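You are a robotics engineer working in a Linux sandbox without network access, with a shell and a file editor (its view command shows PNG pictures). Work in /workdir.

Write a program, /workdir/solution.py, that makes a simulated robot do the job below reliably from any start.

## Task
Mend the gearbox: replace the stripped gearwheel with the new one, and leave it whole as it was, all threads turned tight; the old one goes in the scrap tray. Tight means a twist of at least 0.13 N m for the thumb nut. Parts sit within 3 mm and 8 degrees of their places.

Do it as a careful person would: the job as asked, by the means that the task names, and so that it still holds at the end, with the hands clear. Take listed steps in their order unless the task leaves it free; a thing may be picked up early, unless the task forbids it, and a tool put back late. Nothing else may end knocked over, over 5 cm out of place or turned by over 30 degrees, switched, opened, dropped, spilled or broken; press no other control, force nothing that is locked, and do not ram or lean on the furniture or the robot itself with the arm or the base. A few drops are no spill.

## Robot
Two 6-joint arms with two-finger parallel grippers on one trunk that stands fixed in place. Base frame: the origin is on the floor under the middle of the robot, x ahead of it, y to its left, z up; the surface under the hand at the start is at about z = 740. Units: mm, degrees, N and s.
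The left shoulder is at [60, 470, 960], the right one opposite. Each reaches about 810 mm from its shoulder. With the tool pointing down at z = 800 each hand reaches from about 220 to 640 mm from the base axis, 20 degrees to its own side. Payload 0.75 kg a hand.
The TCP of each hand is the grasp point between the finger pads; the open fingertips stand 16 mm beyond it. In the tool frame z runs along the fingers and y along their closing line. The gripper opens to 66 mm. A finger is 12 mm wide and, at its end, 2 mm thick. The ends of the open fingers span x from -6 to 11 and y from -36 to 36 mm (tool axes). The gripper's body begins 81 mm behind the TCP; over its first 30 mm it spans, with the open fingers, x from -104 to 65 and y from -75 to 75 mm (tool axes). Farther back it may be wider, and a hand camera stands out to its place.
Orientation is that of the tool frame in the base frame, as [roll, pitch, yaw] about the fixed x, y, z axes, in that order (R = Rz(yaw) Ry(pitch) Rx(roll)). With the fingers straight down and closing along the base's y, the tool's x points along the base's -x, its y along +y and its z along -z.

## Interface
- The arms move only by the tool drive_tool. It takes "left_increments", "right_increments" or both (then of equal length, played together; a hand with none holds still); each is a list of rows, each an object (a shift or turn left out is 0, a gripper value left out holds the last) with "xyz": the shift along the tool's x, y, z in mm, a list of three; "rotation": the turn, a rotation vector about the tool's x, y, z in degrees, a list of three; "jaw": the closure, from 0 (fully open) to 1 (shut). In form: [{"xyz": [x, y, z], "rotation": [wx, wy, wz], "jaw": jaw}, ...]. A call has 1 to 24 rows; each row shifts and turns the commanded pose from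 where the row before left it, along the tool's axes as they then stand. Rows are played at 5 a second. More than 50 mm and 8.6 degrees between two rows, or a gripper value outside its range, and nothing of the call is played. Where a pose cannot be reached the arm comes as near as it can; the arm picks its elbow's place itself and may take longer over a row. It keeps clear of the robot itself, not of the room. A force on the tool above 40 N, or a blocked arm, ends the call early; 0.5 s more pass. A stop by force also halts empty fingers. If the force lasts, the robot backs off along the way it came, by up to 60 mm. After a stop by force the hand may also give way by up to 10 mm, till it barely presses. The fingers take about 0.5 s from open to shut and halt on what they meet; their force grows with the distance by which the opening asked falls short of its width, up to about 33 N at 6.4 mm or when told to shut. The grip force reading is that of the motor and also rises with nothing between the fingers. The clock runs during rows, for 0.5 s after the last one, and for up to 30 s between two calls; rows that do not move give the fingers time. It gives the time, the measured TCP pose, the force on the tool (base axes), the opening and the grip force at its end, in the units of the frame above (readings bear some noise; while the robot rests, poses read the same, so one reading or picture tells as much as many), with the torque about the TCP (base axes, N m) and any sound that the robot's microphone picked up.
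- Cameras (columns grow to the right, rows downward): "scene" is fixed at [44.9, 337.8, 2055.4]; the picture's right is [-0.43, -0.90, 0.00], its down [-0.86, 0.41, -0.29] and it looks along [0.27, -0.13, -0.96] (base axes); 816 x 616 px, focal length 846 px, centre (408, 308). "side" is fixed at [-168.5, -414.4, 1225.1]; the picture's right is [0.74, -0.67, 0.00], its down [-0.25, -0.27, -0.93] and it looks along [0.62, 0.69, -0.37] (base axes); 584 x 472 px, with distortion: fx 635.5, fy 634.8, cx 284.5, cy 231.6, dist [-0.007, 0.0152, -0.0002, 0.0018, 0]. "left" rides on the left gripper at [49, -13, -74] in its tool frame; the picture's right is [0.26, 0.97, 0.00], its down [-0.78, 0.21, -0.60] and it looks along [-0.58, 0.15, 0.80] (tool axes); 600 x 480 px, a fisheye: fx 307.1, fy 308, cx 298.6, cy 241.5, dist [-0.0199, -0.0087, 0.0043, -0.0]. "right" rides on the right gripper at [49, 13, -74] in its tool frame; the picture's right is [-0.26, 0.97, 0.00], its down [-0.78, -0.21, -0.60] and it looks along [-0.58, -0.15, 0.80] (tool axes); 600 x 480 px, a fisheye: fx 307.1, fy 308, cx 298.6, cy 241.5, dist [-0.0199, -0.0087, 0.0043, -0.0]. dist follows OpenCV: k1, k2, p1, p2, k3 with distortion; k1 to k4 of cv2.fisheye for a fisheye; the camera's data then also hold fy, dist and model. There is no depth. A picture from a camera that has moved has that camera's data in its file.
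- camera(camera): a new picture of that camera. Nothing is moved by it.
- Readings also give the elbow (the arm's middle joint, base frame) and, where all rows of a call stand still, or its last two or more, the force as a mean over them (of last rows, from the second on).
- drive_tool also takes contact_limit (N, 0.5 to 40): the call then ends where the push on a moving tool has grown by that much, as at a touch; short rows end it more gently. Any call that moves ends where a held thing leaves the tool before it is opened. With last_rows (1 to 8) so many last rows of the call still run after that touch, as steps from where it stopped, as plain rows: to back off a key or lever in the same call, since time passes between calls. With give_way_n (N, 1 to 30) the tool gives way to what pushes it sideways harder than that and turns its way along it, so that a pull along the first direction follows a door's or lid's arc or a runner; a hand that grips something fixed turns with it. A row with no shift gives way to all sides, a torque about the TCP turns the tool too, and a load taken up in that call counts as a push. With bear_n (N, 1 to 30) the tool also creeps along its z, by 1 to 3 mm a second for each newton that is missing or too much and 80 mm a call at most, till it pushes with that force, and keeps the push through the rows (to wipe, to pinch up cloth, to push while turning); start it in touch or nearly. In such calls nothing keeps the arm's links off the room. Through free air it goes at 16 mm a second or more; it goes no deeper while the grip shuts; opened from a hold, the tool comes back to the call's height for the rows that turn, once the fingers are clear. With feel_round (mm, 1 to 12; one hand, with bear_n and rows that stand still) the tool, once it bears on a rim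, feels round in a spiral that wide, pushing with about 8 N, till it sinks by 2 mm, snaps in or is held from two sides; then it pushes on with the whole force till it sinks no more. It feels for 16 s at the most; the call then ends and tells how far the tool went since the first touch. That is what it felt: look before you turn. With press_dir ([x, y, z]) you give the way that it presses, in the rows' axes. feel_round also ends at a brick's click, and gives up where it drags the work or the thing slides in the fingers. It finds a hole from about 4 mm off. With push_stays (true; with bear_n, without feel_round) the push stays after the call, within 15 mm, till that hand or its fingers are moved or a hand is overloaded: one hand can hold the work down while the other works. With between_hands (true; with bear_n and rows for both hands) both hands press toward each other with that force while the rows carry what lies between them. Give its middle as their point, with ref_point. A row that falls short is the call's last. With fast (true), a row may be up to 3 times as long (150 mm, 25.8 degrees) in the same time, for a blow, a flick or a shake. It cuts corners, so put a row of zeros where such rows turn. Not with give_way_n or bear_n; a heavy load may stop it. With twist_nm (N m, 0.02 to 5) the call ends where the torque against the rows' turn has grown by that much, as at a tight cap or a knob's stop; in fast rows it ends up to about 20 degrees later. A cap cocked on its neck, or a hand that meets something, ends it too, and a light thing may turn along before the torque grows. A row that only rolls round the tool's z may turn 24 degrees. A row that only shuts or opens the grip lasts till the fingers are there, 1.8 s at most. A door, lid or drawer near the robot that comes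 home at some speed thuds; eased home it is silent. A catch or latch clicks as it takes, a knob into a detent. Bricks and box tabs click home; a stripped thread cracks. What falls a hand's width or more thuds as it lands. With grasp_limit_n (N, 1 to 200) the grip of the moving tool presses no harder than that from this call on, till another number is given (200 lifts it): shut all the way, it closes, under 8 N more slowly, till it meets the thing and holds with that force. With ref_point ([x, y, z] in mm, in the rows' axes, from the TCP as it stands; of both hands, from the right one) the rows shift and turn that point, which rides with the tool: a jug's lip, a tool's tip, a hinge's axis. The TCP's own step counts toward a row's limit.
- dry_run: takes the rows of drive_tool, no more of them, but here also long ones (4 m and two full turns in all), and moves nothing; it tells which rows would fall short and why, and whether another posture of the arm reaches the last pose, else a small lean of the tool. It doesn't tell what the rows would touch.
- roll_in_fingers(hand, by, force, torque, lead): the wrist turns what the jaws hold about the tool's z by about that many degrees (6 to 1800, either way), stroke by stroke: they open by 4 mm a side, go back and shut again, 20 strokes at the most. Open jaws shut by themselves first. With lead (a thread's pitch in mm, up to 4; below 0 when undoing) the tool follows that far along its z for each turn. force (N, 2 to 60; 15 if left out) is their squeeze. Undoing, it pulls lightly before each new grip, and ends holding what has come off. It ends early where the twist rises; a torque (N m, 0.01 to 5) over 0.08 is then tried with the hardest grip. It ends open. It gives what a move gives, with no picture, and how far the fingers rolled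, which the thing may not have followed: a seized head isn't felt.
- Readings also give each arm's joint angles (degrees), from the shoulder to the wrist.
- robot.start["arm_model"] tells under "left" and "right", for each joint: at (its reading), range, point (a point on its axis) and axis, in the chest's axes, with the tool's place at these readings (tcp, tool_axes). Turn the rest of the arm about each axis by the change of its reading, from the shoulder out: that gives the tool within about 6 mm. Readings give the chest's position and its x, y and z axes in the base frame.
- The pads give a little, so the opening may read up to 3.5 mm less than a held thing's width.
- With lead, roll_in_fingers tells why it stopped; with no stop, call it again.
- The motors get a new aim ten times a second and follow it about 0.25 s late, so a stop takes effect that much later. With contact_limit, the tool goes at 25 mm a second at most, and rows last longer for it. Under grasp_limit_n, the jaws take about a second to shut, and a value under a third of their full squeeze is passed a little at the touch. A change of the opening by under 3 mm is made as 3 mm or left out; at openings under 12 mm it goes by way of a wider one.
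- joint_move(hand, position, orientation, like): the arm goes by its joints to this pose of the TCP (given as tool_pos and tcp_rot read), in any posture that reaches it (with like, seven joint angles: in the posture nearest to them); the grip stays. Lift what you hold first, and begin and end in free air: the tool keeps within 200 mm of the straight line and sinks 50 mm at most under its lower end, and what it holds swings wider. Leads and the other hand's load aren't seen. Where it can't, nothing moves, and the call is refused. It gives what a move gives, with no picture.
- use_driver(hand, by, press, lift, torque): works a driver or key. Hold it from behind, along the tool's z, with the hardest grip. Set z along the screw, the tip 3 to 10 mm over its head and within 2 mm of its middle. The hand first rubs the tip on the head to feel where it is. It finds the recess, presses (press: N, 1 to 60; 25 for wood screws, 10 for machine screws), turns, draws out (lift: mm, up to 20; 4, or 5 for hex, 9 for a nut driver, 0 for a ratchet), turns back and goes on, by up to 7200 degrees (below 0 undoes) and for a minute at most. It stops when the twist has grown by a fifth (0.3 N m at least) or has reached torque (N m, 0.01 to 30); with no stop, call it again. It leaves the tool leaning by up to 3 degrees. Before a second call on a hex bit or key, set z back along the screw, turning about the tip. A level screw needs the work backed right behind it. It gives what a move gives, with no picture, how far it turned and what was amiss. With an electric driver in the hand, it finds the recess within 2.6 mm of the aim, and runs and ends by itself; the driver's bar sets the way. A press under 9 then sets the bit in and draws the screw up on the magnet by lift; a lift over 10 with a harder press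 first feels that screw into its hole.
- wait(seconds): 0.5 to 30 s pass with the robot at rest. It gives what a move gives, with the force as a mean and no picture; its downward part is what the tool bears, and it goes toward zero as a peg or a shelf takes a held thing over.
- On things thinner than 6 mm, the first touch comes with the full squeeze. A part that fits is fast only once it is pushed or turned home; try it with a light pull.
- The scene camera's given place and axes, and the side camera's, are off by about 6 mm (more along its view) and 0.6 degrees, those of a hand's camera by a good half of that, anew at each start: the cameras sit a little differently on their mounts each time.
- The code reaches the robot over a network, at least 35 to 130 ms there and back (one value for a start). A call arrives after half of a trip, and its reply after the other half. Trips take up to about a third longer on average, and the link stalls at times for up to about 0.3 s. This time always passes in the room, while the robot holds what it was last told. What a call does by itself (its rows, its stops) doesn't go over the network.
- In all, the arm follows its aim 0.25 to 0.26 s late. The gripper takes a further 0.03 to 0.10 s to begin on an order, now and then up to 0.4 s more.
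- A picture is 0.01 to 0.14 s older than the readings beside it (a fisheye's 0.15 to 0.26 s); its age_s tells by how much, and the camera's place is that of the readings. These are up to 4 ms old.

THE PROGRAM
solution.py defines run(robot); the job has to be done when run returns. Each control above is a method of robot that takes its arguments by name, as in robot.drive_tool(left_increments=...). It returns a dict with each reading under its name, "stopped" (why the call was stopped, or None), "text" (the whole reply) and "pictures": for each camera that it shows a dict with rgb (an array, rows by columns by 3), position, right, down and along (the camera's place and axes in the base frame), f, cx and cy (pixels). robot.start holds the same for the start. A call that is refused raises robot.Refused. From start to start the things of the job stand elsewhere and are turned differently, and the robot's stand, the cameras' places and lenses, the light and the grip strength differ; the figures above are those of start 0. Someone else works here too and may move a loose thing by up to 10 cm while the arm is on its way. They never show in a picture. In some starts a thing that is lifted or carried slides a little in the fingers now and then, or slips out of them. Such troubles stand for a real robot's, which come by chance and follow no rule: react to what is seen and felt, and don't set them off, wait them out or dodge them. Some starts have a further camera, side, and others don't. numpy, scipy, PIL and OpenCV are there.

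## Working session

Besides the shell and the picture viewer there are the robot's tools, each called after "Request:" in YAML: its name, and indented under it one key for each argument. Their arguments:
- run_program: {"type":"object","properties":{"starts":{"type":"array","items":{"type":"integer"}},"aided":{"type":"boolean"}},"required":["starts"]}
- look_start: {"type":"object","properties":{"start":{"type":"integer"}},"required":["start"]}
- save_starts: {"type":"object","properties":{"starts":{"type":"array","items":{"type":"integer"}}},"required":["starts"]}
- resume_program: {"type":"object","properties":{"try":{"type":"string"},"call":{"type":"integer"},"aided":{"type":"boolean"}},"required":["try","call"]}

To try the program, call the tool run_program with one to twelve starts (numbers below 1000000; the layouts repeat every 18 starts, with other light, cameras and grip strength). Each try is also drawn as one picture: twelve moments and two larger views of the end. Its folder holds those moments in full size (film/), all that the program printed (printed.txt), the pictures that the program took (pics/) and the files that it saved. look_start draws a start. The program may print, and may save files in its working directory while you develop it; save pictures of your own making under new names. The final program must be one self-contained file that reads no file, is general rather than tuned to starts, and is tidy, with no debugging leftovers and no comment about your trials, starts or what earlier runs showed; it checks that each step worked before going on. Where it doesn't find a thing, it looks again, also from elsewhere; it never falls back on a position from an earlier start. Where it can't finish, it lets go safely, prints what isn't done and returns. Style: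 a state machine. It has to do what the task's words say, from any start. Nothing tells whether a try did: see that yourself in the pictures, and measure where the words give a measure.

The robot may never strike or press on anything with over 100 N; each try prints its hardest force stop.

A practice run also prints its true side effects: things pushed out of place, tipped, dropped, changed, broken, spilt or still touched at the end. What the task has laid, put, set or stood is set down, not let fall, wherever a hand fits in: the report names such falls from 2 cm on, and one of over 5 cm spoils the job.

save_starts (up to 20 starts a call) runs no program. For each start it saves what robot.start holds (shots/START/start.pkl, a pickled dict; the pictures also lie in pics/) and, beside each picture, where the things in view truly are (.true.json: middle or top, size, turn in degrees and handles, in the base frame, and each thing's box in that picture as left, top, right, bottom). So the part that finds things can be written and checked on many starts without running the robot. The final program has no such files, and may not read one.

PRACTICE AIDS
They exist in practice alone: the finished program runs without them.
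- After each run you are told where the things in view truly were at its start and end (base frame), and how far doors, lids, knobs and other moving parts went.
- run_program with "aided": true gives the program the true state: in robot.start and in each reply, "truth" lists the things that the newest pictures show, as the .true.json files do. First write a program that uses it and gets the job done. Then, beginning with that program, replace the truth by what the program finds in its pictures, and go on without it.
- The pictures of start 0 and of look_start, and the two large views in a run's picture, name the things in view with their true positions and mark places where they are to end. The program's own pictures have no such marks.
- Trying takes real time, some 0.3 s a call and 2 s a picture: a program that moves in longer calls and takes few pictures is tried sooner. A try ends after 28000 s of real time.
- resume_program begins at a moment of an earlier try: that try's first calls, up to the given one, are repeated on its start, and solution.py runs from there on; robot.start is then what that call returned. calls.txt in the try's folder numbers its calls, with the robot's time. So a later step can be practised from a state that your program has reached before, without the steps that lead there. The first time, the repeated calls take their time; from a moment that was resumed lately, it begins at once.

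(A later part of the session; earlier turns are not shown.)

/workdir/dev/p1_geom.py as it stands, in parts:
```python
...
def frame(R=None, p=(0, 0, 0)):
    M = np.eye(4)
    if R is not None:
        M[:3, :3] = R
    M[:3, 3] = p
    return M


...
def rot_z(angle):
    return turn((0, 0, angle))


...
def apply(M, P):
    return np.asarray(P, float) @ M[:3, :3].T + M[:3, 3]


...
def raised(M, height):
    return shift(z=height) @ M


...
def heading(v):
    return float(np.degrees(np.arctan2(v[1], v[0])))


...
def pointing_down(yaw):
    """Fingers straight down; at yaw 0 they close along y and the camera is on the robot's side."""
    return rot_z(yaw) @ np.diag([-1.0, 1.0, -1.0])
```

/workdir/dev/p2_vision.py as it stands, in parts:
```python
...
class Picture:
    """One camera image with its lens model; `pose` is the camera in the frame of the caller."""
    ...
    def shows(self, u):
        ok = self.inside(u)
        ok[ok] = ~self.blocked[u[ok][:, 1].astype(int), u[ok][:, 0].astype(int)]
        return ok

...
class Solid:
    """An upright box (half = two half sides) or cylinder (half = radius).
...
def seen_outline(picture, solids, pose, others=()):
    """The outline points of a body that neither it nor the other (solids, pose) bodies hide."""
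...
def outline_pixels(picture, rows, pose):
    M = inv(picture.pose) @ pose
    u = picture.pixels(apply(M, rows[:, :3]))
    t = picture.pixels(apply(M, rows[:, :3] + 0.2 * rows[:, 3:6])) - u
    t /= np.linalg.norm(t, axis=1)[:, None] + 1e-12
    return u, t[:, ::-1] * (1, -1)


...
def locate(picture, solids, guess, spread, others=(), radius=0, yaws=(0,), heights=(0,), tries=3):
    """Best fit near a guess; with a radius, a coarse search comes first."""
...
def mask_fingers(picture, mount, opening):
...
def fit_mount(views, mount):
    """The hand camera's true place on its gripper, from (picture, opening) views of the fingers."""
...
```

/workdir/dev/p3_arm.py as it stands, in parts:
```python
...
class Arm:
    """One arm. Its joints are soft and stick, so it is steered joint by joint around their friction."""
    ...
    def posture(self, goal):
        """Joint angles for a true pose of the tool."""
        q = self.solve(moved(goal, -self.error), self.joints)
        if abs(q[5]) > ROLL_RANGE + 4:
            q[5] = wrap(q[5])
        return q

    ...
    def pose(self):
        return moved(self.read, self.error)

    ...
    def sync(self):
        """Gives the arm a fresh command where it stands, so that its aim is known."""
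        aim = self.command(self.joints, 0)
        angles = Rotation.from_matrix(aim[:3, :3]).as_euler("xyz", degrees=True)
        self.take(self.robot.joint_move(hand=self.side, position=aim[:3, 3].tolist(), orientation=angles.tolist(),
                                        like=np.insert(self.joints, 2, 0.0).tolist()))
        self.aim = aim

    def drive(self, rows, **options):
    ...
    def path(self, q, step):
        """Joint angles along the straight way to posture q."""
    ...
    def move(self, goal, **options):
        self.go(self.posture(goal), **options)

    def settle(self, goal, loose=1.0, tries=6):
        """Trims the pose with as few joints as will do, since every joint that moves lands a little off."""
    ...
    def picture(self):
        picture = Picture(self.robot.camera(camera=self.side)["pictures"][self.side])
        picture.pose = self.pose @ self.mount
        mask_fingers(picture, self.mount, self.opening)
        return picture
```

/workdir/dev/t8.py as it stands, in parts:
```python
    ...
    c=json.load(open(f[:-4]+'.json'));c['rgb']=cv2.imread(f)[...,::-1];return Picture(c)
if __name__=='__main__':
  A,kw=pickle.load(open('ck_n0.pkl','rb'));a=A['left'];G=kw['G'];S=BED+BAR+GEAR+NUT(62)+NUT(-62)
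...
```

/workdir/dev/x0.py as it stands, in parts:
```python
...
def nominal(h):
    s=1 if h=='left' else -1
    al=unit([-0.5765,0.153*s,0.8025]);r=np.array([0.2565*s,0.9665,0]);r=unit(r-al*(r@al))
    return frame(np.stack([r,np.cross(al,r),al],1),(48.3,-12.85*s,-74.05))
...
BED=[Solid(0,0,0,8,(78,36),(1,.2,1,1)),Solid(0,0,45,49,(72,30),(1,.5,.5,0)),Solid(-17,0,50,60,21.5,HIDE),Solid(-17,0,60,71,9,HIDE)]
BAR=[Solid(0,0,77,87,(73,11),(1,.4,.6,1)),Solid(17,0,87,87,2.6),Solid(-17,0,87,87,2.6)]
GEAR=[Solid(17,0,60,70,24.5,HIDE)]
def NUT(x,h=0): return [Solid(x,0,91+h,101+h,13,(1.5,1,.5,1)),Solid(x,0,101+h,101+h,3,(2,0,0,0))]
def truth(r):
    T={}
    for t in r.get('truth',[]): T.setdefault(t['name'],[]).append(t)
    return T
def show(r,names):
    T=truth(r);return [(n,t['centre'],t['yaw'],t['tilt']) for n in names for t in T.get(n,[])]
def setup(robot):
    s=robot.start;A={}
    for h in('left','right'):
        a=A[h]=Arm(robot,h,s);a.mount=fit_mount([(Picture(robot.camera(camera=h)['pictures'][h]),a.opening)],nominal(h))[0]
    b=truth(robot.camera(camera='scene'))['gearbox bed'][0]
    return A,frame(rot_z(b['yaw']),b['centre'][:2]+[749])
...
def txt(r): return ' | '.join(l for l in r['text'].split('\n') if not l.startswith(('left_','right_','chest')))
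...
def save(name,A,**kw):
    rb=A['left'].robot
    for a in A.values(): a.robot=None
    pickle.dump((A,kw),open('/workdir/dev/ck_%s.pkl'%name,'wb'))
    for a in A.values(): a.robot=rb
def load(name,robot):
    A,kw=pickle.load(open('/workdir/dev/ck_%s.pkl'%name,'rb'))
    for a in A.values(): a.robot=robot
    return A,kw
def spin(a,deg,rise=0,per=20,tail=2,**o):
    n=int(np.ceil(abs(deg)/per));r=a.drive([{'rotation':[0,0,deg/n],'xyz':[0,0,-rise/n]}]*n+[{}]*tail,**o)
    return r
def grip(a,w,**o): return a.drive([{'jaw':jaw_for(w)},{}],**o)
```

View /tmp/a.png

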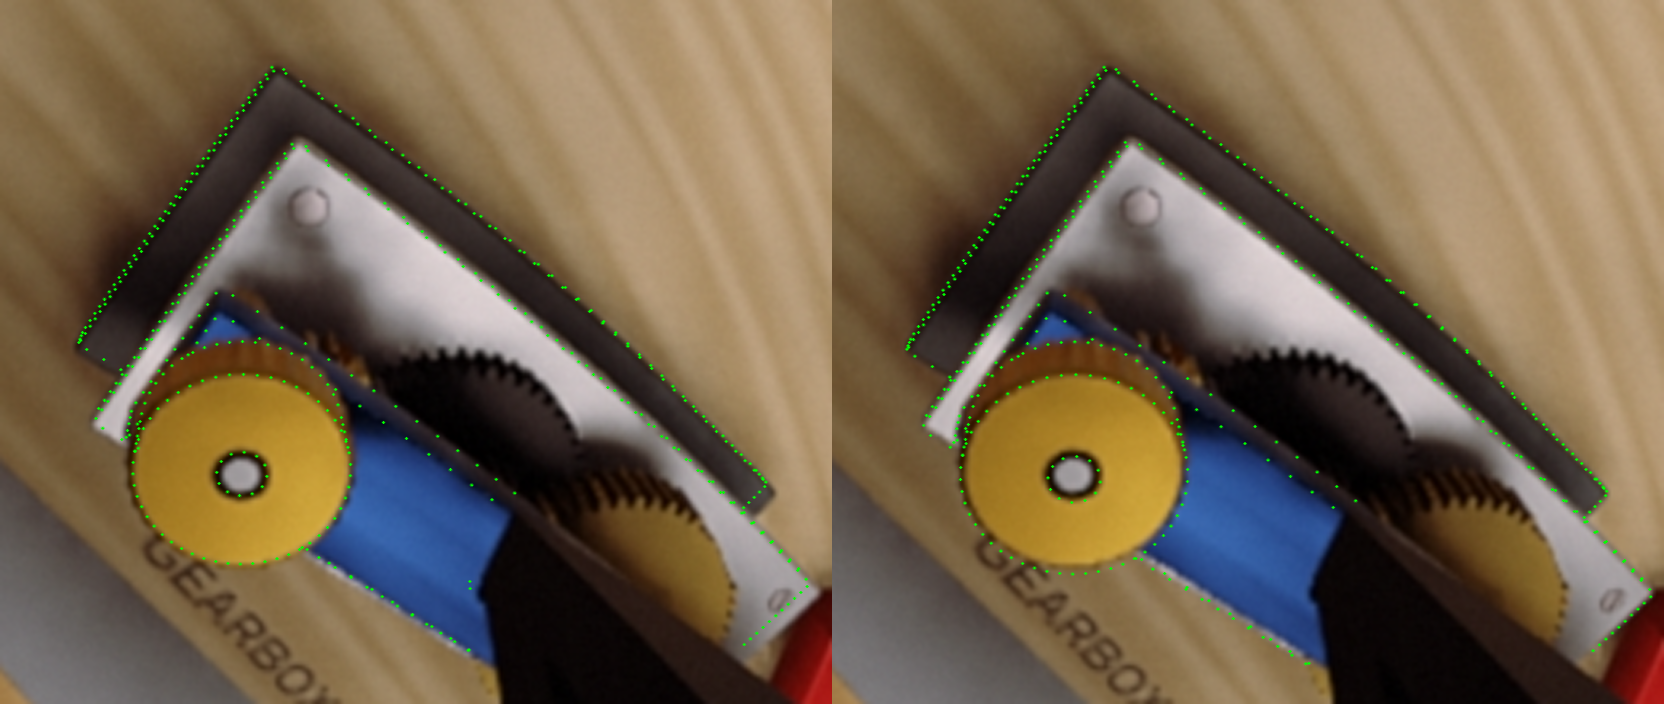

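```bash
cd /workdir/dev; python3 - <<'E'
s=open('x0.py').read()
s=s.replace("def NUT(x,h=0): return [Solid(x,0,91+h,101+h,13,(1.5,1,.5,1)),","def NUT(x,h=0): return [Solid(x,0,91+h,100.3+h,12.9,(0,0,.5,.5)),Solid(x,0,101+h,101+h,12.3,(1.5,0,0,0)),")
a=s.index('def setup');b=s.index('def txt')
s=s[:a]+'''def setup(robot,hands=('left','right')):
    s=robot.start;A={}
    for h in('left','right'):
        a=A[h]=Arm(robot,h,s)
        if h in hands:a.mount=fit_mount([(Picture(robot.camera(camera=h)['pictures'][h]),a.opening)],nominal(h))[0]
        a.sync()
    b=truth(robot.camera(camera='scene'))['gearbox bed'][0]
    return A,frame(rot_z(b['yaw']),b['centre'][:2]+[749])
LOG=[]
def keep(p,a,tag,**kw):
    import os
    LOG.append(dict(tag=tag,rgb=p.rgb,focal=p.focal,centre=p.centre,dist=p.dist,pose=p.pose,mount=a.mount,opening=a.opening,read=a.read,**kw))
    os.makedirs('shots',exist_ok=True);pickle.dump(LOG[-1],open('shots/%03d_%s.pkl'%(len(LOG),tag),'wb'))
def flat(M,z):
    return frame(rot_z(heading(M[:3,0])),(M[0,3],M[1,3],z))
def fix(a,G,S,radius=0,others=(),spread=(8,8,8,4,4,4),tag='box',**kw):
    p=a.picture()
    M,sc=locate(p,S,G,spread,others,radius,(-4,0,4) if radius>20 else (0,),(-8,0,8) if radius>20 else (0,))
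    c=(inv(M)@a.pose)[:3,3]*(1,1,0)+(0,0,90)
    N=flat(M,G[2,3]);N[:2,3]+=(apply(M,c)-apply(N,c))[:2]
    true=N@inv(M)@a.pose;old=a.error;a.error=gap(a.read,true)
    print('  fix %.2f'%sc,'chg',(a.error-old)[2:5],'box',gap(G,N)[[0,1,5]],'in box',(inv(N)@true)[:3,3])
    p.pose=true@a.mount;keep(p,a,tag,G=N,**kw)
    return N,p
def yaw_for(a,p,j6):
    q=a.posture(frame(pointing_down(0),p));return j6-q[5]
def at(a,p,j6):
    q=a.posture(frame(pointing_down(a.yaw()),p));return frame(pointing_down(a.yaw()+j6-q[5]),p)
Arm.yaw=lambda a:heading(-a.pose[:3,0])
'''+s[b:]
s=s.replace("r=a.drive([{'rotation':[0,0,deg/n],'xyz':[0,0,-rise/n]}]*n+[{}]*tail,**o)","r=a.drive([{'rotation':[0,0,deg/n],'xyz':[0,0,-rise/n]}]*n+[{}]*tail,**o)")
open('x0.py','w').write(s)
E
cd ..; cat > solution.py <<'E'
import sys;sys.path.insert(0,'/workdir/dev')
from x0 import *
def run(robot):
    A,G=setup(robot,('left',));a=A['left'];b=A['right']
    b.move(frame(pointing_down(0),(330,-330,1050)))
    S=lambda h:BED+BAR+GEAR+NUT(62)+NUT(-62,h)
    n=lambda z:apply(G,(-62,0,z))
    a.move(at(a,n(190),0));G,p=fix(a,G,S(0),60)
    a.move(at(a,n(140),-160),opening=40);G,p=fix(a,G,S(0),25)
    a.move(at(a,n(107),-160));h=0
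    for k in range(15):
        G,p=fix(a,G,S(h),0,spread=(3,3,2,1,1,2),h=h)
        M,sc=locate(p,NUT(-62,h),G,(.3,.3,2,.1,.1,.1),[(BED+BAR,G)]);h+=(inv(G)@M)[2,3]
        ok=a.settle(at(a,n(107+h),-160));print(k,'h %.2f sc %.2f'%(h,sc),ok,(inv(G)@a.pose)[:3,3],a.reply['clock'],show(robot.camera(camera='scene'),['thumb nut','gearbox bed']) if k%3==0 or k>9 else '')
        grip(a,0,grasp_limit_n=30 if k==0 else 12);w=a.opening
        spin(a,-320,0,23,0);print('   w',w,a.opening,(inv(G)@a.pose)[:3,3],a.force,a.moment,txt(a.reply))
        if k>=5:
            G,p=fix(a,G,S(h),0,spread=(3,3,2,1,1,2),h=h,tag='held')
        grip(a,40);spin(a,320,0,23,0);h+=.89
        if k in(6,9):save('u%d'%k,A,G=G,h=h);print('saved',k,a.reply['clock'])
    G,p=fix(a,G,S(h),0,spread=(3,3,2,1,1,2),h=h)
E
```

```text
(no output)
```

Request:
run_program:
  starts: [0]
  aided: true

```text
start 0: the program ran to its end; ended at 221 s after 141 calls; force stops 0; side effects: none; picture: runs/013_start0/film.png
truly, at the start (base frame, mm): gearbox bed middle [357.0, 122.0, 799.0], turned -65.0 degrees; idler gear middle [350.0, 137.0, 809.0], turned -65.0 degrees; gearwheel middle [414.0, 327.0, 757.0], turned 135.0 degrees; bearing bar middle [357.0, 122.0, 831.0], turned -65.0 degrees; thumb nut middle [330.0, 178.0, 843.0], turned -65.0 degrees; thumb nut middle [383.0, 66.0, 843.0], turned -65.0 degrees; stripped gearwheel middle [364.0, 106.0, 817.0], turned -65.0 degrees; scrap top [445.0, -42.0, 753.0], turned 149.0 degrees; scrap tray middle [445.0, -42.0, 760.0], turned 149.0 degrees; gearbox work board middle [388.0, 107.0, 744.0], turned -81.0 degrees; blue club t-shirt middle [514.0, -415.0, 775.0], its own corners (two of the hem, then the upper outer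 ends) [[539.0, -474.0, 741.0], [491.0, -424.0, 741.0], [525.0, -309.0, 741.0], [553.0, -390.0, 741.0]], the middle of its top edge [536.0, -399.0, 817.0], 17% lying open
truly, at the end (base frame, mm): gearbox bed middle [358.0, 121.0, 799.0], turned -65.0 degrees; idler gear middle [350.0, 137.0, 809.0], turned -65.0 degrees; gearwheel middle [414.0, 327.0, 757.0], turned 135.0 degrees; bearing bar middle [358.0, 121.0, 831.0], turned -65.0 degrees; thumb nut middle [332.0, 177.0, 849.0], turned 48.0 degrees; thumb nut middle [384.0, 65.0, 843.0], turned -65.0 degrees; stripped gearwheel middle [365.0, 106.0, 817.0], turned -65.0 degrees; scrap top [445.0, -42.0, 753.0], turned 149.0 degrees; gearbox work board middle [389.0, 106.0, 744.0], turned -81.0 degrees; scrap tray middle [445.0, -42.0, 760.0], turned 149.0 degrees; blue club t-shirt middle [514.0, -415.0, 775.0], its own corners (two of the hem, then the upper outer ends) [[539.0, -474.0, 741.0], [491.0, -424.0, 741.0], [525.0, -309.0, 741.0], [553.0, -390.0, 741.0]], the middle of its top edge [536.0, -399.0, 817.0], 17% lying open; gearbox leaflet middle [704.0, 207.0, 873.0], turned -97.0 degrees
6.0, 843.0], -65.0, 0), ('gearbox bed', [357.0, 122.0, 799.0], -65.0, 0)]
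   w 25.5 25.5 [-61.52  -0.04 116.66] [-0.1 -0.9  1.1] [0.15 0.18 0.03] clock: 165.8 | left joints allow a turn about the tool's z of: [330.0, -10.0]
  fix 0.78 chg [2.92 0.09 0.79] box [3.15 2.36 3.59] in box [-60.54   0.26 119.58]
  fix 0.47 chg [-0.31  0.52 -0.3 ] box [-0.13 -1.08 -0.44] in box [-60.74   0.09 119.67]
11 h 9.24 sc 0.76 True [-61.45   0.46 116.87] 172.1 [('thumb nut', [331.0, 177.0, 849.0], -156.0, 0), ('thumb nut', [383.0, 66.0, 843.0], -65.0, 0), ('gearbox bed', [357.0, 122.0, 799.0], -65.0, 0)]
   w 25.5 25.5 [-60.78   0.   117.47] [-0.1  0.9 -0.7] [0.12 0.15 0.03] clock: 177.5 | left joints allow a turn about the tool's z of: [330.0, -10.0]
  fix 0.74 chg [ 1.05 -0.69  0.06] box [-0.07  0.87  0.38] in box [-60.27   0.24 118.52]
  fix 0.47 chg [-1.65 -0.53 -1.1 ] box [-0.05 -1.88 -1.77] in box [-61.12  -0.61 116.97]
12 h 10.40 sc 0.65 True [-62.47  -0.17 117.67] 185.2 [('thumb nut', [331.0, 177.0, 849.0], 164.0, 0), ('thumb nut', [384.0, 65.0, 843.0], -65.0, 0), ('gearbox bed', [357.0, 122.0, 799.0], -65.0, 0)]
   w 25.5 25.5 [-62.28  -0.93 117.37] [-1.   0.9  0.1] [0.11 0.15 0.02] clock: 191.1 | left joints allow a turn about the tool's z of: [330.0, -10.0]
  fix 0.73 chg [2.12 0.05 0.81] box [-0.14  1.38  1.05] in box [-60.78   0.07 119.49]
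  fix 0.45 chg [-1.22  0.1  -1.12] box [-0.09 -1.13 -1.51] in box [-60.39  -1.01 118.97]
13 h 11.50 sc 0.67 True [-61.7   -0.06 119.27] 198.5 [('thumb nut', [331.0, 178.0, 849.0], 128.0, 0), ('thumb nut', [384.0, 65.0, 843.0], -65.0, 0), ('gearbox bed', [357.0, 121.0, 799.0], -65.0, 0)]
   w 25.5 25.5 [-61.55  -0.68 119.77] [-2.2  1.5  0.6] [0.08 0.06 0.  ] clock: 204.0 | left joints allow a turn about the tool's z of: [330.0, -10.0]
  fix 0.68 chg [2.1  0.05 1.25] box [-0.29  1.24  0.59] in box [-59.99   0.29 121.87]
  fix 0.55 chg [ 2.1  -0.2   0.15] box [-1.08 -0.43 -0.64] in box [-59.68   1.77 124.27]
14 h 12.73 sc 0.76 True [-61.85   0.48 120.17] 210.3 [('thumb nut', [332.0, 178.0, 849.0], 90.0, 0), ('thumb nut', [384.0, 65.0, 843.0], -65.0, 0), ('gearbox bed', [358.0, 121.0, 799.0], -65.0, 0)]
   w 25.8 25.8 [-61.45   0.62 120.77] [-0.5 -0.4 -0.5] [-0.16 -0.05  0.03] clock: 215.8 | left joints allow a turn about the tool's z of: [330.0, -10.0]
  fix 0.58 chg [-1.03 -0.11 -0.22] box [ 1.95 -0.09  1.17] in box [-62.48   0.09 119.74]
  fix 0.46 chg [-1.23 -0.55 -1.33] box [-0.08 -1.47 -1.6 ] in box [-63.06  -1.91 119.01]
```

```bash
cd /workdir; sed 's/left joints allow.*//' runs/013_start0/printed.txt | cut -c1-210 | head -62; cat > dev/view.py <<'E'
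from x0 import *
import glob,sys
def shot(f):
    d=pickle.load(open(f,'rb'))
    p=Picture(dict(rgb=d['rgb'],f=d['focal'][0],fy=d['focal'][1],cx=d['centre'][0],cy=d['centre'][1],model='fisheye',dist=d['dist'],right=d['pose'][:3,0],down=d['pose'][:3,1],along=d['pose'][:3,2],position=d['pose'][:3,3]))
    mask_fingers(p,d['mount'],d['opening']);return p,d
def zoom(p,bodies=(),box=(210,70,410,270),k=2.5,label=''):
    im=cv2.resize(p.rgb[box[1]:box[3],box[0]:box[2]],None,fx=k,fy=k,interpolation=cv2.INTER_CUBIC)
    for i,(S,M) in enumerate(bodies):
        rows=seen_outline(p,S,M,[b for j,b in enumerate(bodies) if j!=i]);u=outline_pixels(p,rows,M)[0]
        for x in u[p.shows(u)]: cv2.circle(im,tuple(np.round(((x-box[:2]+.5)*k-.5)*8).astype(int)),6,[(0,255,0),(255,0,255),(0,255,255)][i%3],-1,cv2.LINE_AA,3)
    cv2.putText(im,label,(4,16),0,.5,(255,255,255),1);return im
def sheet(ims,n=3,f='/tmp/a.png'):
    ims=ims+[ims[0]*0]*(-len(ims)%n)
    cv2.imwrite(f,np.vstack([np.hstack(ims[i:i+n]) for i in range(0,len(ims),n)])[...,::-1])
if __name__=='__main__':
    fs=sorted(glob.glob('/workdir/runs/%s*/shots/*.pkl'%sys.argv[1]))
    if len(sys.argv)<3:print(' '.join(f.split('/')[-1][:-4] for f in fs))
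    else:
        box=eval(sys.argv[3]) if len(sys.argv)>3 else (210,70,410,270)
        sheet([zoom(shot(fs[i-1])[0],box=box,k=480/(box[2]-box[0]),label=fs[i-1].split('/')[-1]) for i in eval(sys.argv[2])])
E
cd dev; python3 view.py 013 [3,8,9,12,13,28]
```

```text
  fix 0.73 chg [-0.22  3.53  0.54] box [ -2.23 -13.81   0.44] in box [-66.96   5.77 188.38]
  fix 0.71 chg [-1.6  -0.31  1.16] box [-0.09  0.3   0.61] in box [-60.55   0.71 139.88]
  fix 0.67 chg [ 0.12  0.14 -0.02] box [0.32 0.03 0.27] in box [-60.54   1.52 108.9 ]
0 h 0.32 sc 0.66 True [-61.52   0.22 108.9 ] 21.1 [('thumb nut', [330.0, 178.0, 843.0], -65.0, 0), ('thumb nut', [383.0, 66.0, 843.0], -65.0, 0), ('gearbox bed', [357.0, 122.0, 799.0], -65.0, 0)]
   w 24.8 24.8 [-61.25   0.76 109.5 ] [-1.8  1.5  1.7] [-0.09 -0.01  0.01] clock: 25.8 | 
  fix 0.70 chg [ 0.48  0.06 -0.02] box [-2.05 -1.11 -2.19] in box [-60.75   0.22 110.09]
1 h 1.50 sc 0.67 True [-61.69   0.31 109.39] 33.3 
   w 25.5 25.5 [-61.79   0.58 109.89] [ 0.4 -1.3  3.3] [ 0.16  0.1  -0.01] clock: 38.6 | 
  fix 0.72 chg [0.01 0.15 0.13] box [1.09 0.65 1.1 ] in box [-60.2    0.86 110.09]
2 h 2.53 sc 0.72 True [-61.65  -0.33 110.99] 47.5 
   w 25.5 25.5 [-61.53   0.38 111.69] [-2.   1.9 -0.7] [-0.11 -0.07 -0.04] clock: 52.8 | 
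  fix 0.73 chg [ 0.17  0.1  -0.05] box [-0.49 -0.59 -0.56] in box [-60.9    0.56 112.36]
3 h 3.52 sc 0.73 True [-61.73  -0.27 110.66] 60.3 [('thumb nut', [330.0, 178.0, 846.0], 172.0, 0), ('thumb nut', [383.0, 66.0, 843.0], -65.0, 0), ('gearbox bed', [357.0, 122.0, 799.0], -65.0, 0)]
   w 25.5 25.5 [-61.79   0.31 111.06] [-2.6  3.3  0.3] [-0.12 -0.01 -0.04] clock: 65.8 | 
  fix 0.72 chg [-0.08 -0.23 -0.09] box [0.22 0.15 0.15] in box [-60.76   0.15 111.38]
4 h 4.56 sc 0.71 True [-61.79   0.3  112.58] 75.9 
   w 25.5 25.5 [-61.16   0.01 113.08] [-0.2  0.6  0.3] [0.07 0.28 0.03] clock: 81.3 | 
  fix 0.73 chg [0.22 0.21 0.03] box [-0.08 -0.92 -0.51] in box [-60.79   0.61 113.4 ]
5 h 5.58 sc 0.75 False [-62.9   -0.42 112.9 ] 94.3 
   w 25.8 25.5 [-62.2    0.15 113.8 ] [-1.   0.2  0.7] [-0.07  0.17  0.07] clock: 100.2 | 
  fix 0.74 chg [-0.31  0.77 -0.25] box [1.44 1.95 2.  ] in box [-60.81  -0.07 113.49]
  fix 0.74 chg [ 0.34 -0.79  0.25] box [-1.46 -1.11 -1.59] in box [-60.64   0.56 113.83]
6 h 6.55 sc 0.76 True [-61.57   0.22 114.03] 107.7 [('thumb nut', [330.0, 178.0, 848.0], 47.0, 0), ('thumb nut', [383.0, 66.0, 843.0], -65.0, 0), ('gearbox bed', [357.0, 122.0, 799.0], -65.0, 0)]
   w 25.8 25.8 [-61.48   0.18 114.93] [ 0.6 -0.5 -0.2] [0.08 0.13 0.06] clock: 113.7 | 
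  fix 0.77 chg [ 0.01  0.66 -0.39] box [1.17 0.88 1.34] in box [-61.    -0.1  114.94]
saved 6 118.4
  fix 0.72 chg [ 0.11 -0.69  0.15] box [-1.25 -1.07 -1.25] in box [-60.72  -0.22 115.26]
7 h 7.29 sc 0.71 True [-62.07  -0.26 115.76] 120.0 
   w 26.0 26.0 [-61.61   0.97 116.16] [-0.6  1.7 -0.2] [-0.13 -0.06  0.02] clock: 125.3 | 
  fix 0.77 chg [-0.08  0.63  0.03] box [3.55 2.24 3.06] in box [-60.89  -0.05 116.08]
  fix 0.68 chg [-0.03 -0.51  0.12] box [-1.49 -1.01 -2.07] in box [-60.49  -0.49 116.45]
8 h 7.73 sc 0.74 True [-61.66   0.08 115.25] 135.8 
   w 25.8 25.8 [-60.71  -0.49 116.05] [ 0.3 -2.  -0.7] [0.11 0.15 0.04] clock: 141.2 | 
  fix 0.76 chg [ 0.13  0.54 -0.07] box [0.94 0.33 1.45] in box [-60.64  -0.08 116.18]
  fix 0.64 chg [-0.69 -1.1  -0.74] box [-2.44 -1.52 -3.58] in box [-61.88  -0.2  115.7 ]
9 h 7.59 sc 0.69 True [-61.88  -0.2  115.7 ] 145.9 [('thumb nut', [331.0, 178.0, 849.0], -76.0, 0), ('thumb nut', [383.0, 66.0, 843.0], -65.0, 0), ('gearbox bed', [357.0, 122.0, 799.0], -65.0, 0)]
   w 25.5 25.5 [-61.52  -1.89 116.3 ] [ 1.8 -1.6 -0.2] [ 0.16  0.09 -0.04] clock: 151.6 | 
  fix 0.74 chg [0.57 0.81 0.34] box [0.63 0.81 2.51] in box [-60.68  -0.14 116.87]
saved 9 156.1
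  fix 0.66 chg [-0.81 -0.73 -0.49] box [-1.02 -0.99 -2.03] in box [-61.25   1.05 115.96]
10 h 8.43 sc 0.64 True [-62.54  -0.13 116.36] 160.4 [('thumb nut', [330.0, 178.0, 849.0], -115.0, 0), ('thumb nut', [383.0, 66.0, 843.0], -65.0, 0), ('gearbox bed', [357.0, 122.0, 799.0], -65.0, 0)]
   w 25.5 25.5 [-61.52  -0.04 116.66] [-0.1 -0.9  1.1] [0.15 0.18 0.03] clock: 165.8 | 
  fix 0.78 chg [2.92 0.09 0.79] box [3.15 2.36 3.59] in box [-60.54   0.26 119.58]
  fix 0.47 chg [-0.31  0.52 -0.3 ] box [-0.13 -1.08 -0.44] in box [-60.74   0.09 119.67]
11 h 9.24 sc 0.76 True [-61.45   0.46 116.87] 172.1 [('thumb nut', [331.0, 177.0, 849.0], -156.0, 0), ('thumb nut', [383.0, 66.0, 843.0], -65.0, 0), ('gearbox bed', [357.0, 122.0, 799.0], -65.0, 0)]
   w 25.5 25.5 [-60.78   0.   117.47] [-0.1  0.9 -0.7] [0.12 0.15 0.03] clock: 177.5 | 
  fix 0.74 chg [ 1.05 -0.69  0.06] box [-0.07  0.87  0.38] in box [-60.27   0.24 118.52]
  fix 0.47 chg [-1.65 -0.53 -1.1 ] box [-0.05 -1.88 -1.77] in box [-61.12  -0.61 116.97]
12 h 10.40 sc 0.65 True [-62.47  -0.17 117.67] 185.2 [('thumb nut', [331.0, 177.0, 849.0], 164.0, 0), ('thumb nut', [384.0, 65.0, 843.0], -65.0, 0), ('gearbox bed', [357.0, 122.0, 799.0], -65.0, 0)]
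   w 25.5 25.5 [-62.28  -0.93 117.37] [-1.   0.9  0.1] [0.11 0.15 0.02] clock: 191.1 | 
  fix 0.73 chg [2.12 0.05 0.81] box [-0.14  1.38  1.05] in box [-60.78   0.07 119.49]
  fix 0.45 chg [-1.22  0.1  -1.12] box [-0.09 -1.13 -1.51] in box [-60.39  -1.01 118.97]
13 h 11.50 sc 0.67 True [-61.7   -0.06 119.27] 198.5 [('thumb nut', [331.0, 178.0, 849.0], 128.0, 0), ('thumb nut', [384.0, 65.0, 843.0], -65.0, 0), ('gearbox bed', [357.0, 121.0, 799.0], -65.0, 0)]
   w 25.5 25.5 [-61.55  -0.68 119.77] [-2.2  1.5  0.6] [0.08 0.06 0.  ] clock: 204.0 | 
  fix 0.68 chg [2.1  0.05 1.25] box [-0.29  1.24  0.59] in box [-59.99   0.29 121.87]
  fix 0.55 chg [ 2.1  -0.2   0.15] box [-1.08 -0.43 -0.64] in box [-59.68   1.77 124.27]
14 h 12.73 sc 0.76 True [-61.85   0.48 120.17] 210.3 [('thumb nut', [332.0, 178.0, 849.0], 90.0, 0), ('thumb nut', [384.0, 65.0, 843.0], -65.0, 0), ('gearbox bed', [358.0, 121.0, 799.0], -65.0, 0)]
   w 25.8 25.8 [-61.45   0.62 120.77] [-0.5 -0.4 -0.5] [-0.16 -0.05  0.03] clock: 215.8 | 
  fix 0.58 chg [-1.03 -0.11 -0.22] box [ 1.95 -0.09  1.17] in box [-62.48   0.09 119.74]
  fix 0.46 chg [-1.23 -0.55 -1.33] box [-0.08 -1.47 -1.6 ] in box [-63.06  -1.91 119.01]
```

View /tmp/a.png

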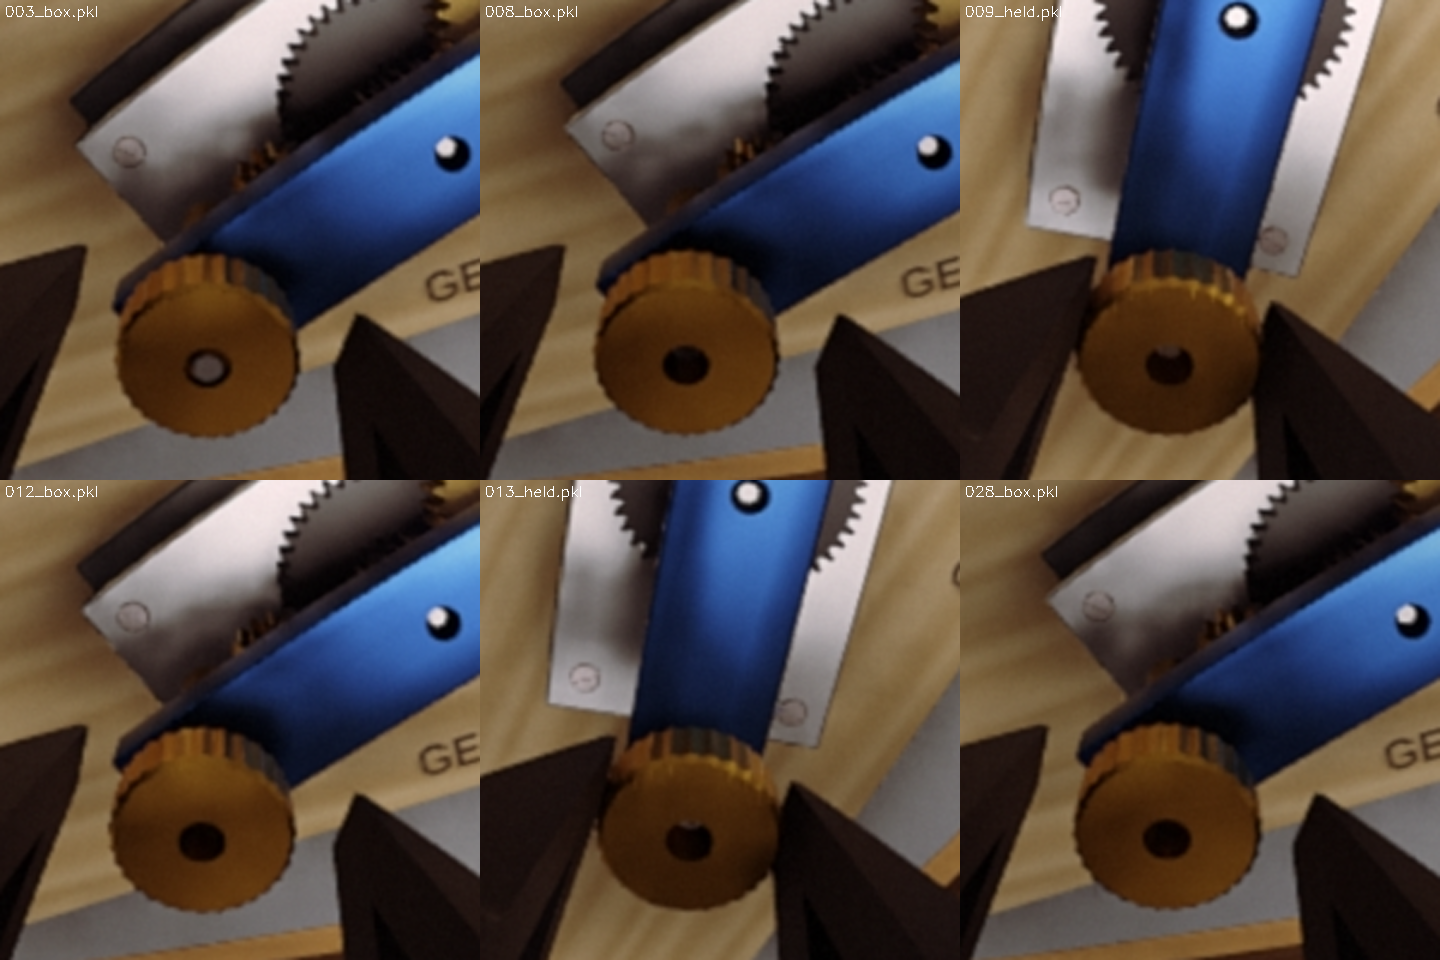

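```bash
cd /workdir; grep -n " 118.[34] s\| 118.5 s" runs/013_start0/calls.txt
cat >> dev/x0.py <<'E'
def snap(a,tag,**kw):
    p=a.picture();keep(p,a,tag,**kw);return p
def pose_at(yaw,p): return frame(pointing_down(yaw),p)
def lower(a,goal,extra=5):
    a.move(raised(goal,-extra),step=8);d=gap(goal,a.pose);print('  lowered',d[:3],a.force,txt(a.reply)[:80]);return d
E
cat > solution.py <<'E'
import sys;sys.path.insert(0,'/workdir/dev')
from x0 import *
def run(robot):
    A,kw=load('u6',robot);a=A['left'];G=kw['G']
    def off(x,spot,rest):
        nonlocal G
        G,p=fix(a,G,rest+NUT(x,6),0,spread=(3,3,2,1,1,2),h=6,x=x)
        a.settle(at(a,apply(G,(x,0,113)),-160));grip(a,0,grasp_limit_n=12);spin(a,-160,0,23,0)
        a.move(raised(a.pose,7));G,p=fix(a,G,rest,0,[(NUT(x,13),G)],spread=(3,3,2,1,1,2),tag='lift',x=x)
        a.move(raised(a.pose,25));G,p=fix(a,G,rest,0,[(NUT(x,38),G)],spread=(3,3,2,1,1,2),tag='lift',x=x);print(a.opening,txt(a.reply))
        a.move(at(a,spot+[900],0));a.move(at(a,spot+[775],0));snap(a,'nutlow');g=at(a,spot+[760],0);lower(a,g);snap(a,'nutdown')
        grip(a,45);snap(a,'nutfree');a.move(raised(g,40));snap(a,'nutfree');a.move(raised(g,140));snap(a,'nutfree')
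    off(-62,[330,440],BED+BAR+GEAR+NUT(62))
    S=lambda h:BED+BAR+GEAR+NUT(62,h)
    n=lambda z:apply(G,(62,0,z))
    a.move(at(a,n(150),-160),opening=40);G,p=fix(a,G,S(0),25,x=62,h=0)
    a.move(at(a,n(107),-160))
    for k in range(7):
        h=min(6,.89*k);G,p=fix(a,G,S(h),0,spread=(3,3,2,1,1,2),h=h,x=62)
        a.settle(at(a,n(107+h),-160));grip(a,0,grasp_limit_n=30 if k==0 else 12)
        spin(a,-320,0,23,0);grip(a,40);spin(a,320,0,23,0)
    off(62,[390,440],BED+BAR+GEAR)
    a.move(pose_at(heading(G[:3,0]),apply(G,(0,0,150))));G,p=fix(a,G,BED+BAR+GEAR,25,tag='bar')
    save('bar',A,G=G);print('saved',a.reply['clock'])
E
```

```text
72:72 118.4 s drive_tool
73:73 118.5 s camera
```

Request:
resume_program:
  try: "runs/013_start0"
  call: 72
  aided: true

```text
start 0: the program ran to its end; ended at 285 s after 105 calls; force stops 0; side effects: none; picture: runs/014_start0/film.png
truly, at the start (base frame, mm): gearbox bed middle [357.0, 122.0, 799.0], turned -65.0 degrees; idler gear middle [350.0, 137.0, 809.0], turned -65.0 degrees; gearwheel middle [414.0, 327.0, 757.0], turned 135.0 degrees; bearing bar middle [357.0, 122.0, 831.0], turned -65.0 degrees; thumb nut middle [330.0, 178.0, 843.0], turned -65.0 degrees; thumb nut middle [383.0, 66.0, 843.0], turned -65.0 degrees; stripped gearwheel middle [364.0, 106.0, 817.0], turned -65.0 degrees; scrap top [445.0, -42.0, 753.0], turned 149.0 degrees; scrap tray middle [445.0, -42.0, 760.0], turned 149.0 degrees; gearbox work board middle [388.0, 107.0, 744.0], turned -81.0 degrees; blue club t-shirt middle [514.0, -415.0, 775.0], its own corners (two of the hem, then the upper outer ends) [[539.0, -474.0, 741.0], [491.0, -424.0, 741.0], [525.0, -309.0, 741.0], [553.0, -390.0, 741.0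]], the middle of its top edge [536.0, -399.0, 817.0], 17% lying open
truly, at the end (base frame, mm): gearbox bed middle [357.0, 122.0, 799.0], turned -65.0 degrees; idler gear middle [349.0, 137.0, 809.0], turned -65.0 degrees; gearwheel middle [414.0, 327.0, 757.0], turned 136.0 degrees; bearing bar middle [357.0, 122.0, 831.0], turned -65.0 degrees; thumb nut middle [330.0, 442.0, 747.0], turned -145.0 degrees; thumb nut middle [386.0, 443.0, 747.0], turned -141.0 degrees; stripped gearwheel middle [364.0, 106.0, 817.0], turned -65.0 degrees; scrap top [445.0, -42.0, 753.0], turned 149.0 degrees; gearbox work board middle [388.0, 107.0, 744.0], turned -81.0 degrees; scrap tray middle [445.0, -42.0, 760.0], turned 149.0 degrees; blue club t-shirt middle [514.0, -415.0, 775.0], its own corners (two of the hem, then the upper outer ends) [[539.0, -474.0, 741.0], [491.0, -424.0, 741.0], [525.0, -309.0, 741.0], [553.0, -390.0, 741.0]], the middle of its top edge [536.0, -399.0, 817.0], 17% lying open; gearbox leaflet middle [704.0, 207.0, 873.0], turned -97.0 degrees
  fix 0.74 chg [-0.42 -0.69  0.26] box [-2.18 -1.17 -1.83] in box [-60.41   0.09 114.72]
  fix 0.73 chg [ 1.02 -0.28 -0.59] box [2.84 0.08 1.8 ] in box [-62.42  -0.66 123.04]
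  fix 0.81 chg [ 0.86 -0.48  0.87] box [ 0.15 -0.49  0.08] in box [-60.38   1.28 149.4 ]
26.0 clock: 126.9 | left joints allow a turn about the tool's z of: [170.0, -170.0]
  lowered [ 3.23 -0.98 -2.6 ] [ 0.8 -0.6  5.5] clock: 135.2 | left joints allow a turn about the tool's z of: [170.0, -170.0]
  fix 0.78 chg [-2.52  0.44 -0.34] box [-2.65  0.83 -0.53] in box [ 65.1    3.09 148.29]
  fix 0.75 chg [ 0.07 -0.07 -0.06] box [-0.08  0.12  0.01] in box [ 63.52   0.48 108.45]
  fix 0.73 chg [ 0.23  0.08 -0.09] box [-0.17 -0.14  0.13] in box [ 63.46   1.63 108.48]
  fix 0.75 chg [-0.36 -0.05  0.  ] box [ 1.17  0.38 -0.93] in box [ 64.33   1.61 111.02]
  fix 0.74 chg [ 0.21 -0.05 -0.11] box [ 0.37  0.63 -0.72] in box [ 64.02   1.01 111.33]
  fix 0.76 chg [-0.04  0.04  0.12] box [-0.82 -0.93  1.05] in box [ 63.38   1.32 111.49]
  fix 0.76 chg [ 0.19 -0.01  0.04] box [ 1.08  0.48 -0.88] in box [ 62.66   0.56 112.68]
  fix 0.75 chg [-0.37 -0.   -0.16] box [ 0.51  0.14 -0.62] in box [ 63.27   1.33 112.91]
  fix 0.76 chg [ 0.51  0.   -0.05] box [ 0.1  -0.12 -0.15] in box [ 63.56   0.69 115.32]
  fix 0.69 chg [ 2.2   0.86 -0.51] box [-0.84 -1.    1.99] in box [ 65.81  -0.15 127.42]
  fix 0.77 chg [-0.2   0.26 -0.3 ] box [-0.25  0.79 -0.  ] in box [ 68.84  -0.01 153.02]
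26.0 clock: 266.9 | left joints allow a turn about the tool's z of: [170.0, -170.0]
  lowered [-0.29 -0.76 -1.58] [-1.6 -0.3  2.8] clock: 275.8 | left joints allow a turn about the tool's z of: [170.0, -170.0]
  fix 0.77 chg [-1.17 -1.32  0.01] box [ 1.02 -0.71  0.45] in box [ -1.32  -1.53 149.75]
saved 285.1
```

```bash
cd /workdir/dev; tail -1 ../runs/014_start0/calls.txt; python3 view.py 014; python3 view.py 014 [2,3,4,7,19,25] "(150,30,450,330)"
```

```text
177 285.1 s camera
001_box 002_lift 003_lift 004_nutlow 005_nutdown 006_nutfree 007_nutfree 008_nutfree 009_box 010_box 011_box 012_box 013_box 014_box 015_box 016_box 017_box 018_lift 019_lift 020_nutlow 021_nutdown 022_nutfree 023_nutfree 024_nutfree 025_bar
```

View /tmp/a.png

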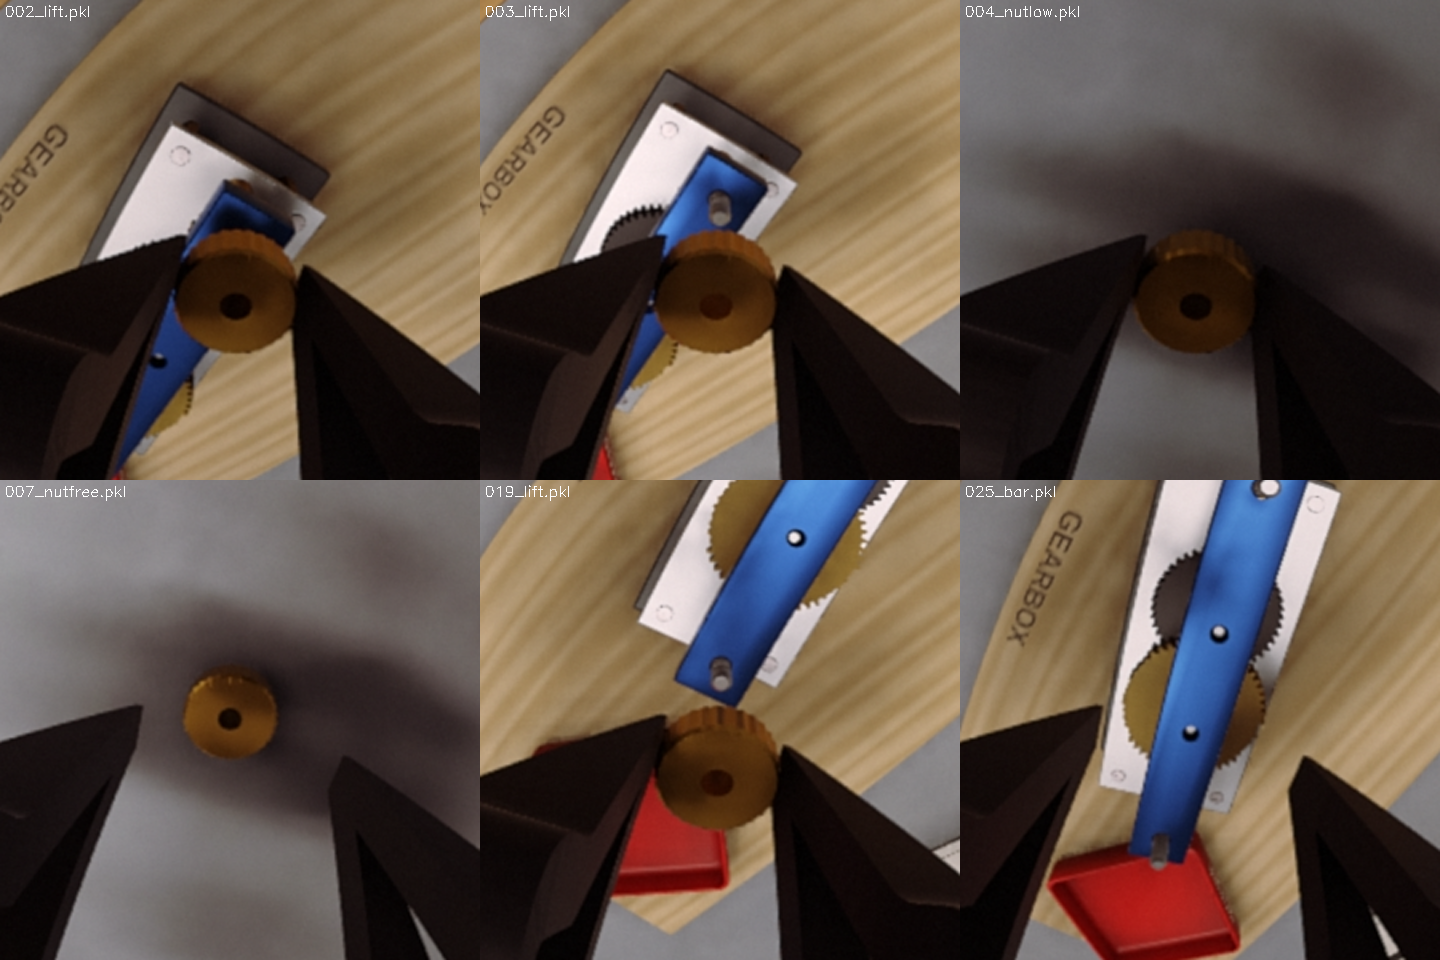

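```bash
cd /workdir; cat > solution.py <<'E'
import sys;sys.path.insert(0,'/workdir/dev')
from x0 import *
def run(robot):
    A,kw=load('bar',robot);a=A['left'];G=kw['G']
    tr=lambda *n:print('    ',show(robot.camera(camera='scene'),n))
    B=lambda x,z,yaw=0:pose_at(heading(G[:3,0])+yaw,apply(G,(x,0,z)))
    T=(3,3,2,1,1,2)
    a.move(B(0,110),opening=40);G,p=fix(a,G,BED+BAR+GEAR,0,spread=T,tag='bar')
    a.move(B(0,93));G,p=fix(a,G,BED+BAR+GEAR,0,spread=T,tag='bar');a.settle(B(0,93))
    grip(a,0,grasp_limit_n=20);print(a.opening);G,p=fix(a,G,BED+BAR+GEAR,0,spread=T,tag='bar')
    a.move(B(0,93+34),step=5);print(gap(B(0,127),a.pose),a.force);G,p=fix(a,G,BED+GEAR,0,[(BAR,raised(G,34))],spread=T,tag='barup');tr('bearing bar','gearbox bed')
    a.move(B(0,165));snap(a,'barup',G=G)
    a.move(pose_at(-90,(470,450,900)));a.move(pose_at(-90,(470,450,775)));snap(a,'barlow');g=pose_at(-90,(470,450,757));lower(a,g);grip(a,45)
    snap(a,'barfree');a.move(raised(g,40));snap(a,'barfree');a.move(raised(g,150));snap(a,'barfree');tr('bearing bar')
    for yaw,z in((0,170),(60,140),(0,130)):
        a.move(B(17,z,yaw),opening=66);G,p=fix(a,G,BED+GEAR,25,tag='open')
    a.move(B(17,76));G,p=fix(a,G,BED+GEAR,0,spread=T,tag='open');a.settle(B(17,76))
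    grip(a,0,grasp_limit_n=15);print(a.opening);G,p=fix(a,G,BED+GEAR,0,spread=T,tag='gearheld')
    a.move(B(17,76+34),step=5);print(gap(B(17,110),a.pose),a.force);G,p=fix(a,G,BED,0,[(GEAR,raised(G,34))],spread=T,tag='gearup');tr('stripped gearwheel','idler gear','gearbox bed')
    a.move(B(17,140));G,p=fix(a,G,BED,0,[(GEAR,raised(G,64))],spread=T,tag='gearup')
    save('gear',A,G=G);print('saved',a.reply['clock'])
E
```

```text
(no output)
```

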